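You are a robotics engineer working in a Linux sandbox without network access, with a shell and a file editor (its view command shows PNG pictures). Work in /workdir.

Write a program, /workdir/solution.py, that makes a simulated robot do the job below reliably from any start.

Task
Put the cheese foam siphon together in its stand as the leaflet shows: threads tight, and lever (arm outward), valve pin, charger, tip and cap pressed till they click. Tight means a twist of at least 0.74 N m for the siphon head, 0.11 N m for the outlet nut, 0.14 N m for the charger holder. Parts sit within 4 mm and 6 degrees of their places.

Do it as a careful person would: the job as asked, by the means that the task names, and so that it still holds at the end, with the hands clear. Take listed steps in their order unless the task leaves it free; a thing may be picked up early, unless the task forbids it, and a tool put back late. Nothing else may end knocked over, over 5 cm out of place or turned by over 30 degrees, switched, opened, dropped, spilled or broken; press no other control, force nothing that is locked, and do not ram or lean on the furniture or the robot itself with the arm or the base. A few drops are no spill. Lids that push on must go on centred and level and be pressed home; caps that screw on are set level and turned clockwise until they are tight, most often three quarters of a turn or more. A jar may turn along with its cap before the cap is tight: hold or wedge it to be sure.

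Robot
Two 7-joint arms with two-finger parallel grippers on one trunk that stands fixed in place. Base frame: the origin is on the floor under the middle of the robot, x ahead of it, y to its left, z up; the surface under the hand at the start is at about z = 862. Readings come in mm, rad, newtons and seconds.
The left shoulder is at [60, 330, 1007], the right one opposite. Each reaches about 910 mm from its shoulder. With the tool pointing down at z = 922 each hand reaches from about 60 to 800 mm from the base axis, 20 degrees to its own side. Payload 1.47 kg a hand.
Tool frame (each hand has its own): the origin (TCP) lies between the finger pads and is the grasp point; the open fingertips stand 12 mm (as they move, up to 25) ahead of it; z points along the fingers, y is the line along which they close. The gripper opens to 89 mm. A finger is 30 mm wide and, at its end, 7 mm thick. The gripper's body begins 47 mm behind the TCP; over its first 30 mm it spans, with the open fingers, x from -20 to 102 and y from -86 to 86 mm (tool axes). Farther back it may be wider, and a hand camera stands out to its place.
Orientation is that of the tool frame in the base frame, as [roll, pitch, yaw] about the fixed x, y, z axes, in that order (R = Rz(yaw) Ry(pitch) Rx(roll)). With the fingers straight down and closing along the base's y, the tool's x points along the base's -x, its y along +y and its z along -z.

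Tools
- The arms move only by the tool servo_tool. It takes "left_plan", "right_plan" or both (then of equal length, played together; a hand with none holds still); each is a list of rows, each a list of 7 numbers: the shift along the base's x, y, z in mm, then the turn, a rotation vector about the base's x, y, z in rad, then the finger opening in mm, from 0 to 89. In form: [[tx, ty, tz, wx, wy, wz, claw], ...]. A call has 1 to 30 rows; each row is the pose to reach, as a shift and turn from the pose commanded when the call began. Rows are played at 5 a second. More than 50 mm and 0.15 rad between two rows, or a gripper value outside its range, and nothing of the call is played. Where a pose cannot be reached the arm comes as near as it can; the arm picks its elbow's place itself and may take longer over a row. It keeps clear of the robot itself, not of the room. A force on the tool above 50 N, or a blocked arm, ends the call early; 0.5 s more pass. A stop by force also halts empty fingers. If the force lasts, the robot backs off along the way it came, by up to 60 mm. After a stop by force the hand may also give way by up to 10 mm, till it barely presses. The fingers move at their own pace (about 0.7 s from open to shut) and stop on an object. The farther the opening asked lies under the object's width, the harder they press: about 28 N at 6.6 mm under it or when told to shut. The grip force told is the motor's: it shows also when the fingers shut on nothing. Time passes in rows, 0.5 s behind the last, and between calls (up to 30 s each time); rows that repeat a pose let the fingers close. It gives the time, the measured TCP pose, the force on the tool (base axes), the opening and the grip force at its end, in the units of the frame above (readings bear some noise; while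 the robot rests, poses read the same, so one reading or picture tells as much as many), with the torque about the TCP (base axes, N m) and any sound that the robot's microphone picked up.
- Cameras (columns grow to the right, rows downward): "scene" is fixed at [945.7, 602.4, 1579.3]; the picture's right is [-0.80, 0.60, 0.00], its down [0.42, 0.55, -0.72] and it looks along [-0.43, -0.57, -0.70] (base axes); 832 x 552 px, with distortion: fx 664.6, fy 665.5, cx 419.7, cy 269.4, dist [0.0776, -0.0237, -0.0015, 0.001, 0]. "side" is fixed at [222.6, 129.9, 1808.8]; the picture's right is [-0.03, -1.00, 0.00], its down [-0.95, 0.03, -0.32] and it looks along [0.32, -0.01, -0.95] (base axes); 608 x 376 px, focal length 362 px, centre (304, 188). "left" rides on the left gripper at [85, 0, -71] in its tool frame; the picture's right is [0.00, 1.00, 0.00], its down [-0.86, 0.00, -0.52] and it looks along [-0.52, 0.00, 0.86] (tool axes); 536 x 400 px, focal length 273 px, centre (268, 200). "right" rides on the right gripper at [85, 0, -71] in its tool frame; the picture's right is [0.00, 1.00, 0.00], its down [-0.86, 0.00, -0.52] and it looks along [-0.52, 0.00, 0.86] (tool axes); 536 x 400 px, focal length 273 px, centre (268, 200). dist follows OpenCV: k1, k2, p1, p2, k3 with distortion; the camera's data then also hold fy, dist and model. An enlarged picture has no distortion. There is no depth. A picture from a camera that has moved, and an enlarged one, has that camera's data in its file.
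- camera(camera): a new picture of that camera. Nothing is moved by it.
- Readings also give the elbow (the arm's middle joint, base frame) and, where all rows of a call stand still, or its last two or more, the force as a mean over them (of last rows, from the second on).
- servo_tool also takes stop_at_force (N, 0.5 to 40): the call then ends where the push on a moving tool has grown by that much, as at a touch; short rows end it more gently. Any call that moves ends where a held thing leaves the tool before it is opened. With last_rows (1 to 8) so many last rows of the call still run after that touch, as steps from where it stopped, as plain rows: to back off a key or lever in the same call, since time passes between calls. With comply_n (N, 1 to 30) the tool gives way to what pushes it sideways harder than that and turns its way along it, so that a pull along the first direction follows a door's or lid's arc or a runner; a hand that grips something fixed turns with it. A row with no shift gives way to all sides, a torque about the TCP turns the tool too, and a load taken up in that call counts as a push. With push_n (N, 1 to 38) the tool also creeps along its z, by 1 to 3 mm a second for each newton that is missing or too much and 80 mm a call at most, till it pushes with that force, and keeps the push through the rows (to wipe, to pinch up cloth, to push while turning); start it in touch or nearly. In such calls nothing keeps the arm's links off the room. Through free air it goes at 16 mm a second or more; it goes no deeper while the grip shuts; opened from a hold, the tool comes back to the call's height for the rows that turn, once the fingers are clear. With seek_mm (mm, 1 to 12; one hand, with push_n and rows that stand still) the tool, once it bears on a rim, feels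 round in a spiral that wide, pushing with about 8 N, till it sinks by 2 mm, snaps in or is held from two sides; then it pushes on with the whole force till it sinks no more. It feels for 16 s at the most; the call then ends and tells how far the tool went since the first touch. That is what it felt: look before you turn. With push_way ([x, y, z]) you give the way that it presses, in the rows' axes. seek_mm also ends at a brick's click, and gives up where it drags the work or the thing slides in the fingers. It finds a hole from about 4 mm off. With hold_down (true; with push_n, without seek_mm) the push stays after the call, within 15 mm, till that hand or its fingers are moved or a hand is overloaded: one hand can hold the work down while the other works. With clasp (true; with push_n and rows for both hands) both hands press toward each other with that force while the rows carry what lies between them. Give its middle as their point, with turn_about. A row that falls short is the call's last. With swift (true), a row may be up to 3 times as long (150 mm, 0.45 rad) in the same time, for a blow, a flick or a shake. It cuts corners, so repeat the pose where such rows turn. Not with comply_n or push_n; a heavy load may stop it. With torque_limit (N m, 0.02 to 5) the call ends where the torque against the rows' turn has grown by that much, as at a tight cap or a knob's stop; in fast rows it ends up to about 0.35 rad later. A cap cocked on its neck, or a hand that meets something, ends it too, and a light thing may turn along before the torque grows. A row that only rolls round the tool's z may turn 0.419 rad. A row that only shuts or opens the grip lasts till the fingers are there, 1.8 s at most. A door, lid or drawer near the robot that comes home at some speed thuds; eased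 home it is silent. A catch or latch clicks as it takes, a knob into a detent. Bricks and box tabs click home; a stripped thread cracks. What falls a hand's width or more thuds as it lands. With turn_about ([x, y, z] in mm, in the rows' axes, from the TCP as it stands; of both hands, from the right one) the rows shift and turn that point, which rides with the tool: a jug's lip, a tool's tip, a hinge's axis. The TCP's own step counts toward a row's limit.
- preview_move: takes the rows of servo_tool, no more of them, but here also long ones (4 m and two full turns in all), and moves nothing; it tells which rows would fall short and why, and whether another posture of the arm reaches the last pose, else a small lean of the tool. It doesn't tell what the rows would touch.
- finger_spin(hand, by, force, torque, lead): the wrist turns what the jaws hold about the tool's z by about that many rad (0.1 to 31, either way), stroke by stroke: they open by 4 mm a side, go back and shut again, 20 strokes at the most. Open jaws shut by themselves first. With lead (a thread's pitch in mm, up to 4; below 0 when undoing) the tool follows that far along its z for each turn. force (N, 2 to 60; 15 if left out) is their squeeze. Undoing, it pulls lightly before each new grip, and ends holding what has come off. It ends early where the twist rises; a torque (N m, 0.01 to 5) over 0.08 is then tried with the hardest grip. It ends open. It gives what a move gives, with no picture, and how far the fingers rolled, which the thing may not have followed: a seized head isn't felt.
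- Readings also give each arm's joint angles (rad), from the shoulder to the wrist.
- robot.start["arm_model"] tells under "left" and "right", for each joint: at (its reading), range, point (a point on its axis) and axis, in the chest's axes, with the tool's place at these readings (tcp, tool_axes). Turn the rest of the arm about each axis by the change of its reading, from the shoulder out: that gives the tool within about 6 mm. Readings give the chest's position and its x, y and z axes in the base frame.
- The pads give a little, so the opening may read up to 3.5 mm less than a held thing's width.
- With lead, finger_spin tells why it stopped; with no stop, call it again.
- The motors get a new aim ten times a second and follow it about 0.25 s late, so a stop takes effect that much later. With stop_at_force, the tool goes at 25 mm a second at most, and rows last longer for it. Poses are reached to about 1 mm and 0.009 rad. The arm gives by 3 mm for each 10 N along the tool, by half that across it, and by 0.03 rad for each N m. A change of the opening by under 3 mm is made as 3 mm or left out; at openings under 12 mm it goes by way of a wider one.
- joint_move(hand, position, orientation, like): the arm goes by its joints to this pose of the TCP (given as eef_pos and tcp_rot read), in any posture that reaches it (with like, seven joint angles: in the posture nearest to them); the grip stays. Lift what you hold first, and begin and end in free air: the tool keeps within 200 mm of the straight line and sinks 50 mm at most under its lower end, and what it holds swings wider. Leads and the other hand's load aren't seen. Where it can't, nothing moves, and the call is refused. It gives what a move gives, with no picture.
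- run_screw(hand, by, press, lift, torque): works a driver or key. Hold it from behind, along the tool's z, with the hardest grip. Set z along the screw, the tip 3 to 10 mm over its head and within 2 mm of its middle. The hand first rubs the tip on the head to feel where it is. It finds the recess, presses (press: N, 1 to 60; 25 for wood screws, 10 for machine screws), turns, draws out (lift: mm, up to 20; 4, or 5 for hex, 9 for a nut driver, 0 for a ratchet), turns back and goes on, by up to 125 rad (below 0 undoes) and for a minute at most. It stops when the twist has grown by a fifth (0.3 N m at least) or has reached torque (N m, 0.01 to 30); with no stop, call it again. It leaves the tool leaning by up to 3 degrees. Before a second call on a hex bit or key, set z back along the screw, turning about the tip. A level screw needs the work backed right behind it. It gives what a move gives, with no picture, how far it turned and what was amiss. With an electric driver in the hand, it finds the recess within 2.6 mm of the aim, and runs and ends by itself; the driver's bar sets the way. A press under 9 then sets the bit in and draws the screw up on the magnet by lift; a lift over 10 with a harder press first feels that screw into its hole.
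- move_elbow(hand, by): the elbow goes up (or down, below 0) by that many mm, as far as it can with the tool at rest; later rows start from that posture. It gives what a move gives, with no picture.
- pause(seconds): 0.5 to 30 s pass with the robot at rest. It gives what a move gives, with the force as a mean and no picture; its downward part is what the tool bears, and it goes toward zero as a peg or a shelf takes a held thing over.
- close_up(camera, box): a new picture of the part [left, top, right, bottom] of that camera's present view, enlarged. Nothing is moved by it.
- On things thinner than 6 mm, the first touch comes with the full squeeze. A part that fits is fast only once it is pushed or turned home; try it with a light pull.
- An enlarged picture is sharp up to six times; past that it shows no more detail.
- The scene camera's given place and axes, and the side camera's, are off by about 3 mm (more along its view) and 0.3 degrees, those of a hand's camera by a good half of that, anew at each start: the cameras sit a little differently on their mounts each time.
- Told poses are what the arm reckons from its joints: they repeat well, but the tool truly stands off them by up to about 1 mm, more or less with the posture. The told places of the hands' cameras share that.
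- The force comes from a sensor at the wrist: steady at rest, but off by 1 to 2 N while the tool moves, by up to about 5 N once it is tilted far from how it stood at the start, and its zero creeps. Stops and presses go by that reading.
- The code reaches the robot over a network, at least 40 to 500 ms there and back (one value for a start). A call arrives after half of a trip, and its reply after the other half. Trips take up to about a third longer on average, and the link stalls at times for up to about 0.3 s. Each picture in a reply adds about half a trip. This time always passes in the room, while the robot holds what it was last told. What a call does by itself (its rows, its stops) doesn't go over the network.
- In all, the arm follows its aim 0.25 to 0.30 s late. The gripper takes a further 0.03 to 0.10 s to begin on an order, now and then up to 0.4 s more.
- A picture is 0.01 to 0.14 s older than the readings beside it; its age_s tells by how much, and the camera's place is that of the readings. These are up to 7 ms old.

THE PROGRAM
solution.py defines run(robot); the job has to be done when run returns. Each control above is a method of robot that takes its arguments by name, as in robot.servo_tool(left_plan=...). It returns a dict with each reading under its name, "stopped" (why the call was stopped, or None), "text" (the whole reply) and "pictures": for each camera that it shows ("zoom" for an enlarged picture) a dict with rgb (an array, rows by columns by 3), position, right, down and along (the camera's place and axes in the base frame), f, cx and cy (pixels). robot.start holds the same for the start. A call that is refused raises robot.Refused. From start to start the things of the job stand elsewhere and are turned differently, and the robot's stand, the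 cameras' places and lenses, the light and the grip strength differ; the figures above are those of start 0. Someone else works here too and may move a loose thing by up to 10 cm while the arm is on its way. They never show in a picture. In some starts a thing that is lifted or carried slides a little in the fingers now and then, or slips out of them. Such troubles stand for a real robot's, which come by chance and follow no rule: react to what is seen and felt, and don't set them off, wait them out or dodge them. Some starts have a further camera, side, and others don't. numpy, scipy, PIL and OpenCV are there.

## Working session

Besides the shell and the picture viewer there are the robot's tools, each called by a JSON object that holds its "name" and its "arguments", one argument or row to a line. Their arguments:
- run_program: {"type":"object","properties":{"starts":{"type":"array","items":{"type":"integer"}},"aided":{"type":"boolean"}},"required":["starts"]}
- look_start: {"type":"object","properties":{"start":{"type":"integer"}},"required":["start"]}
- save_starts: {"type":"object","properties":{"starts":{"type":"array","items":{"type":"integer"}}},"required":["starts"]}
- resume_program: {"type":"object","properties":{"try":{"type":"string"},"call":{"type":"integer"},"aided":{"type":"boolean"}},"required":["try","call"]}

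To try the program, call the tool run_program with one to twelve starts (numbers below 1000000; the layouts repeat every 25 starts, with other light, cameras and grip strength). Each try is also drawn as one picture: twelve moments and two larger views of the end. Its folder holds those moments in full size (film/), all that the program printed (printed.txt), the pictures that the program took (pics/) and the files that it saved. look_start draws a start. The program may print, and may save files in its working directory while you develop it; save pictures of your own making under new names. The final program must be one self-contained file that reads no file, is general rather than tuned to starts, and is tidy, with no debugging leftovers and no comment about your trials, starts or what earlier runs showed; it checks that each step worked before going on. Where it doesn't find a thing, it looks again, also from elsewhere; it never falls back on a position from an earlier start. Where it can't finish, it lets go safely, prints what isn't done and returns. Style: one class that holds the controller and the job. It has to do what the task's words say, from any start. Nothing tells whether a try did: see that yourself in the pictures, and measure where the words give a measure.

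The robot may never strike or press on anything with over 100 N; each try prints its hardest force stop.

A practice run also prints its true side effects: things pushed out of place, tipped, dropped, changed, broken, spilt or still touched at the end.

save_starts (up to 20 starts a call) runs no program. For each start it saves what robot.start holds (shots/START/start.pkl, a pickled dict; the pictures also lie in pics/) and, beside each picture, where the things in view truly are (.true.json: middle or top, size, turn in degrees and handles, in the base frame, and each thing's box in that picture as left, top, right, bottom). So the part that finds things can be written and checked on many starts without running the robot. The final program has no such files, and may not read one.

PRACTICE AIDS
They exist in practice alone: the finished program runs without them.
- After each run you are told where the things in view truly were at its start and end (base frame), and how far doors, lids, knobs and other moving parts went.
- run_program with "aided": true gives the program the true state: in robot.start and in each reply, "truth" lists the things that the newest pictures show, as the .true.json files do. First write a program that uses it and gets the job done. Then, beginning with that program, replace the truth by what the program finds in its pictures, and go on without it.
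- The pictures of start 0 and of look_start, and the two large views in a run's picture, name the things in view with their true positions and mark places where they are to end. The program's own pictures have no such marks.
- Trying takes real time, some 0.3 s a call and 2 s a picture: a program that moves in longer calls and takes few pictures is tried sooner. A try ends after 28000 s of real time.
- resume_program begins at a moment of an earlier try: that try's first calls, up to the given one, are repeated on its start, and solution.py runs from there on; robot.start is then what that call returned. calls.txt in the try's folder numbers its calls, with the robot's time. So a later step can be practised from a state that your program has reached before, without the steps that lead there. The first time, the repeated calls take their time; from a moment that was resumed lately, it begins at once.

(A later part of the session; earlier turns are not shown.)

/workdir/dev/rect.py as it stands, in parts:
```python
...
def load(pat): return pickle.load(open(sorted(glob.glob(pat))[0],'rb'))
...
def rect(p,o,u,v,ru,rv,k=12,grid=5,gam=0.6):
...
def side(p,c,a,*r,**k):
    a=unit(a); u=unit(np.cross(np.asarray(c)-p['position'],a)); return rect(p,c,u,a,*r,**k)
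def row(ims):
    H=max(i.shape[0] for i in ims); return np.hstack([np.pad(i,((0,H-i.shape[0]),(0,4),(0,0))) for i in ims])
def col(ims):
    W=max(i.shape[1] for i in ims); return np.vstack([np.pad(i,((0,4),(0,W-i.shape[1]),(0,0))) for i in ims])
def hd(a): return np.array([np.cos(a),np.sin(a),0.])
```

View /workdir/tmp/a.jpg

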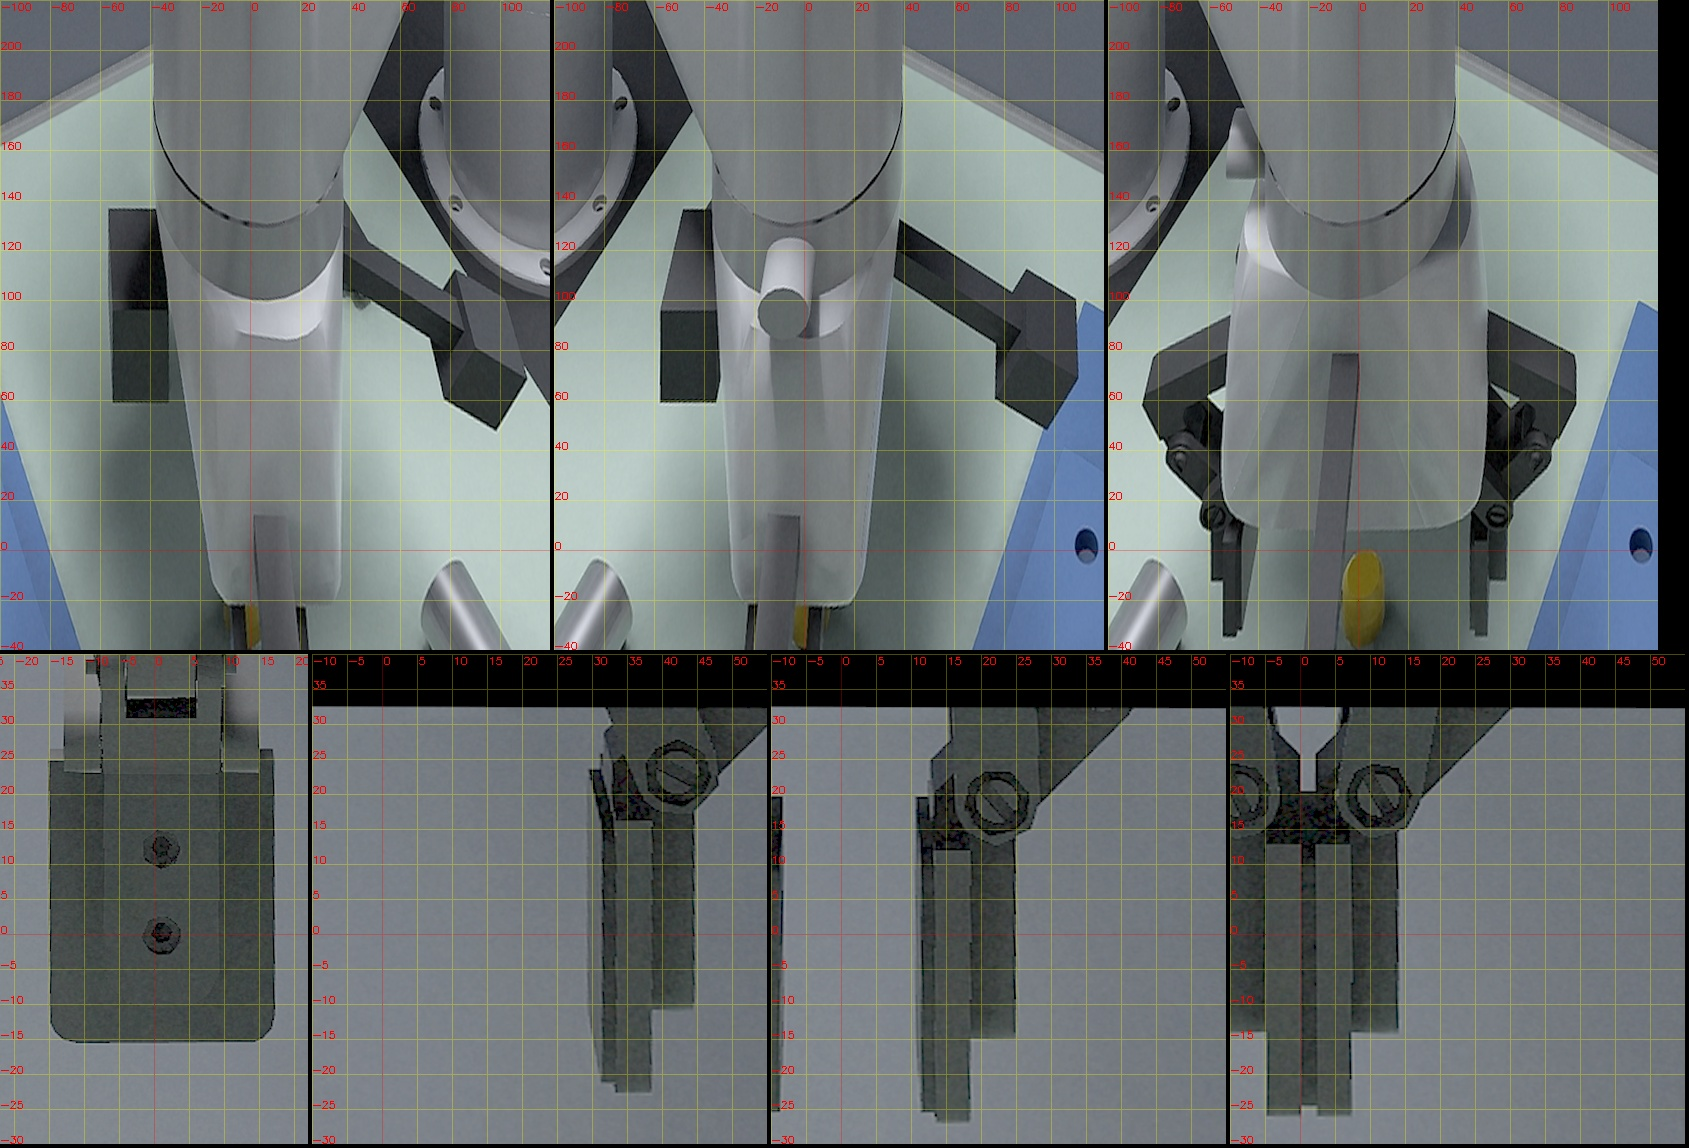

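View /workdir/tmp/b.jpg

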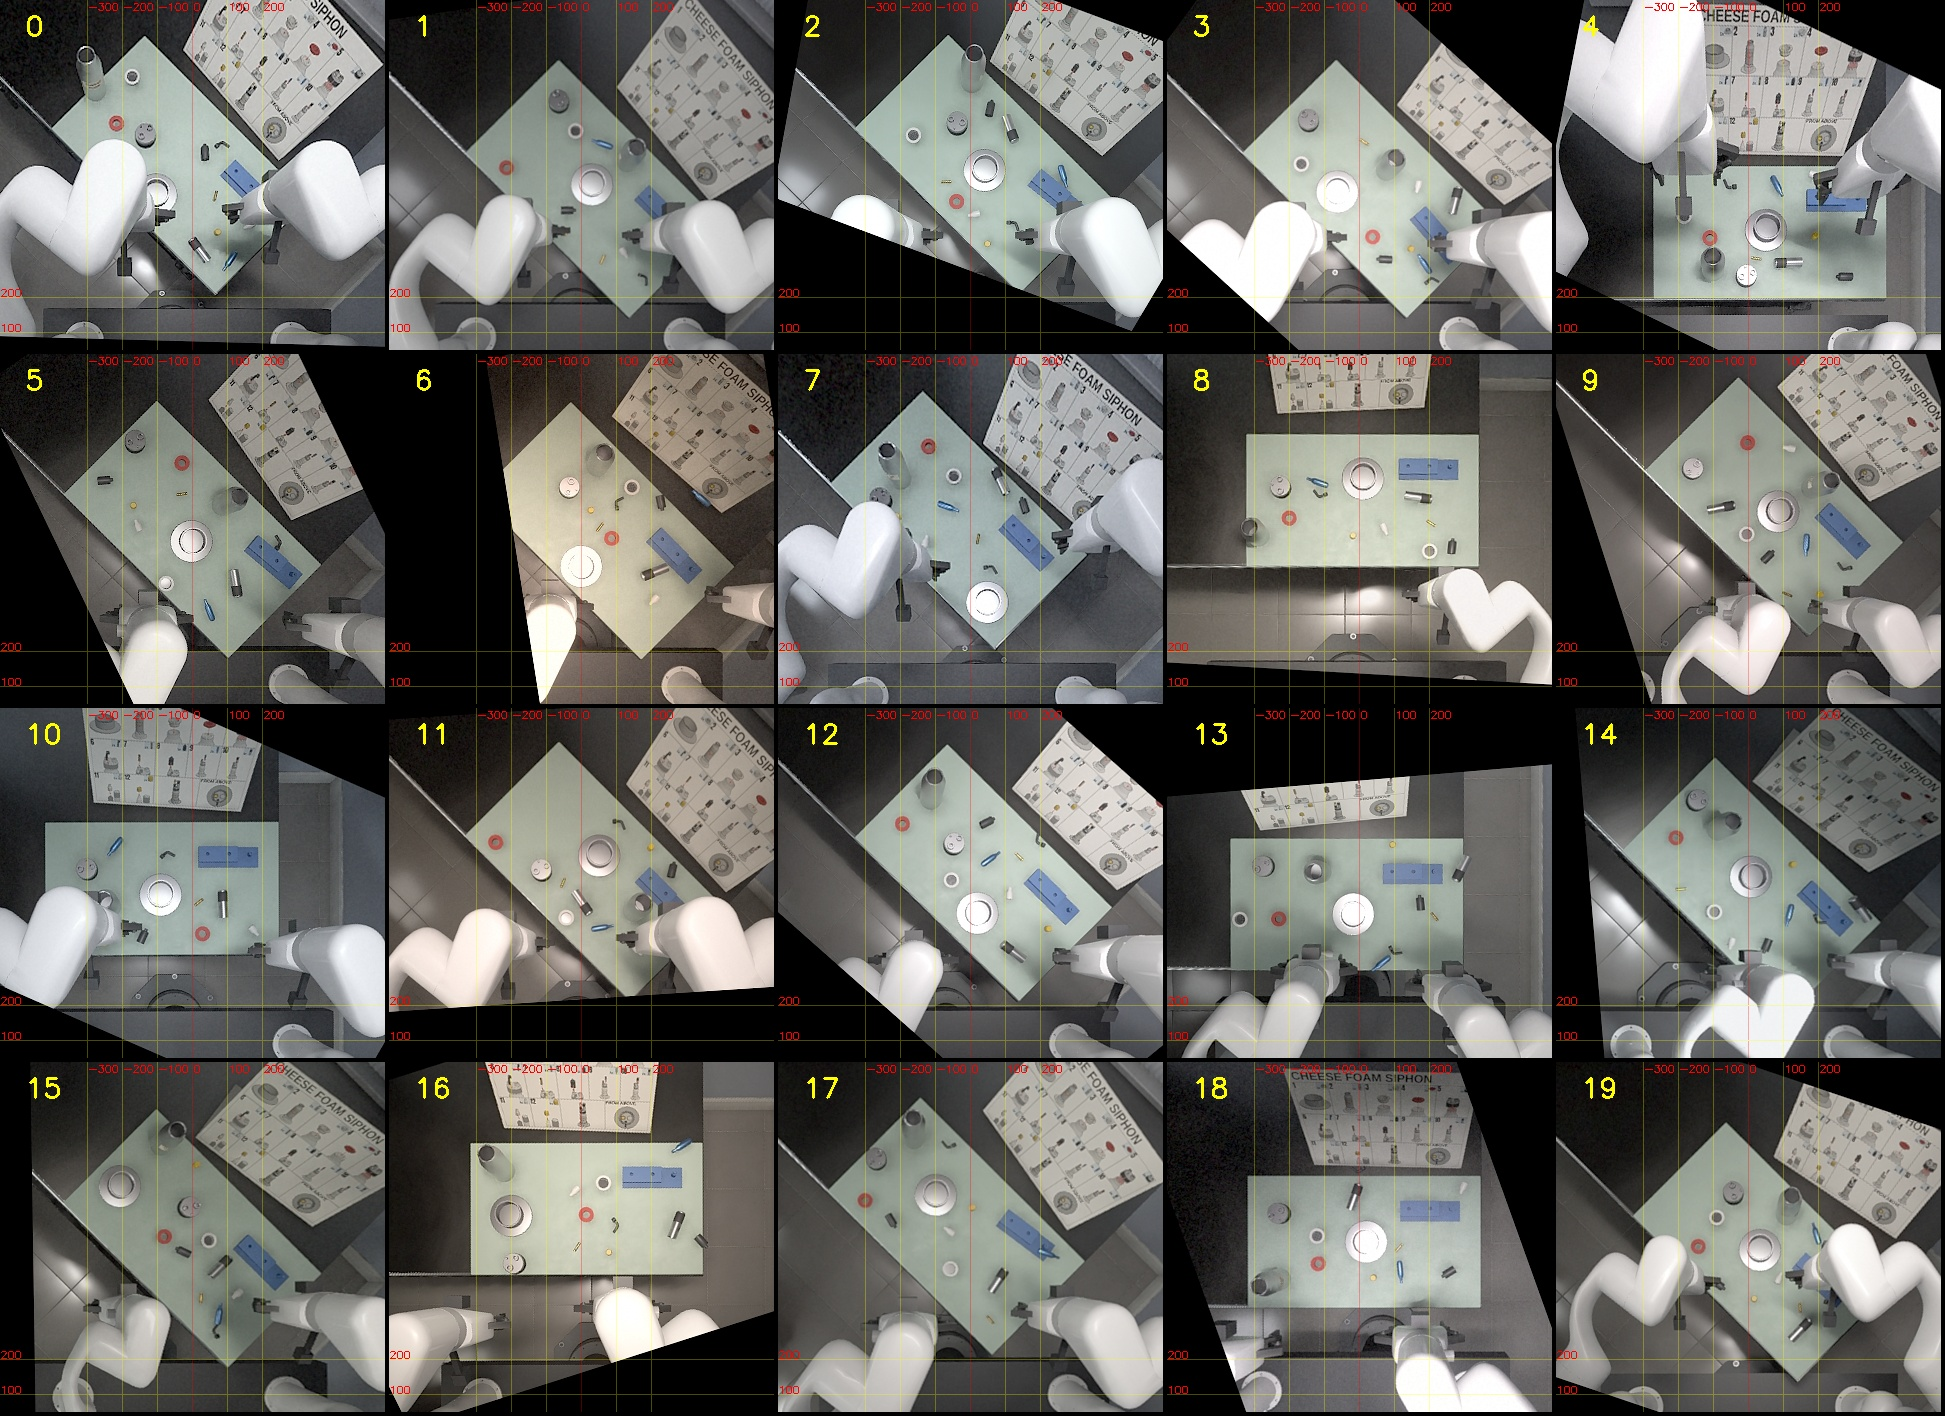

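```bash
cd /workdir; python3 - <<'E'
import sys; sys.path.insert(0,'/workdir/dev')
from rect import *
D='/workdir/runs/004_start4/';E='/workdir/runs/003_start4/';F='/workdir/runs/005_start4/'
Z=np.array([0,0,1.])
def ly(f,n,r,l,k,da):
    p=load(f); t=p['truth'][n]; return side(p,t['centre'],hd(np.radians(t['yaw']+da)),(-r,r),(-l,l),k)
def st(f,n,r,zz,k,g=5):
    p=load(f); t=p['truth'][n]; return side(p,t['centre'][:2]+[t['foot_top_z'][0]],Z,(-r,r),zz,k,g)
p=load(E+'v028*');t=p['truth']['block'];a=np.radians(t['yaw'])
bl=[rect(p,t['centre'][:2]+[z],hd(a),hd(a+np.pi/2),(-95,95),(-40,40),3.2,10) for z in (866,878)]
p=load(D+'v017*')
bl+=[rect(p,t['centre'][:2]+[z],hd(a),hd(a+np.pi/2),(-95,95),(-40,40),3.2,10) for z in (878,)]
p=load(E+'v021*');t=p['truth']['lever'];a=np.radians(t['yaw']-22.5)
lv=rect(p,t['centre'],hd(a),hd(a+np.pi/2),(-25,25),(-22,22),9)
r1=row([ly(D+'v010*','tip',12,19,13,0),ly(D+'v013*','charger',12,36,8,0),st(D+'v007*','cap',12,(-12,30),12),st(F+'v001*','bottle',40,(-15,155),3.6,10),st(F+'v012*','head',33,(-15,48),9),lv])
r2=row([st(F+'v003*','sieve',25,(-8,26),9),st(F+'v006*','gasket',33,(-35,18),8),st(F+'v002*','stand',65,(-45,65),4,10),col(bl)])
cv2.imwrite('/workdir/tmp/a.jpg',col([r1,r2]))
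E
```

```text
(no output)
```

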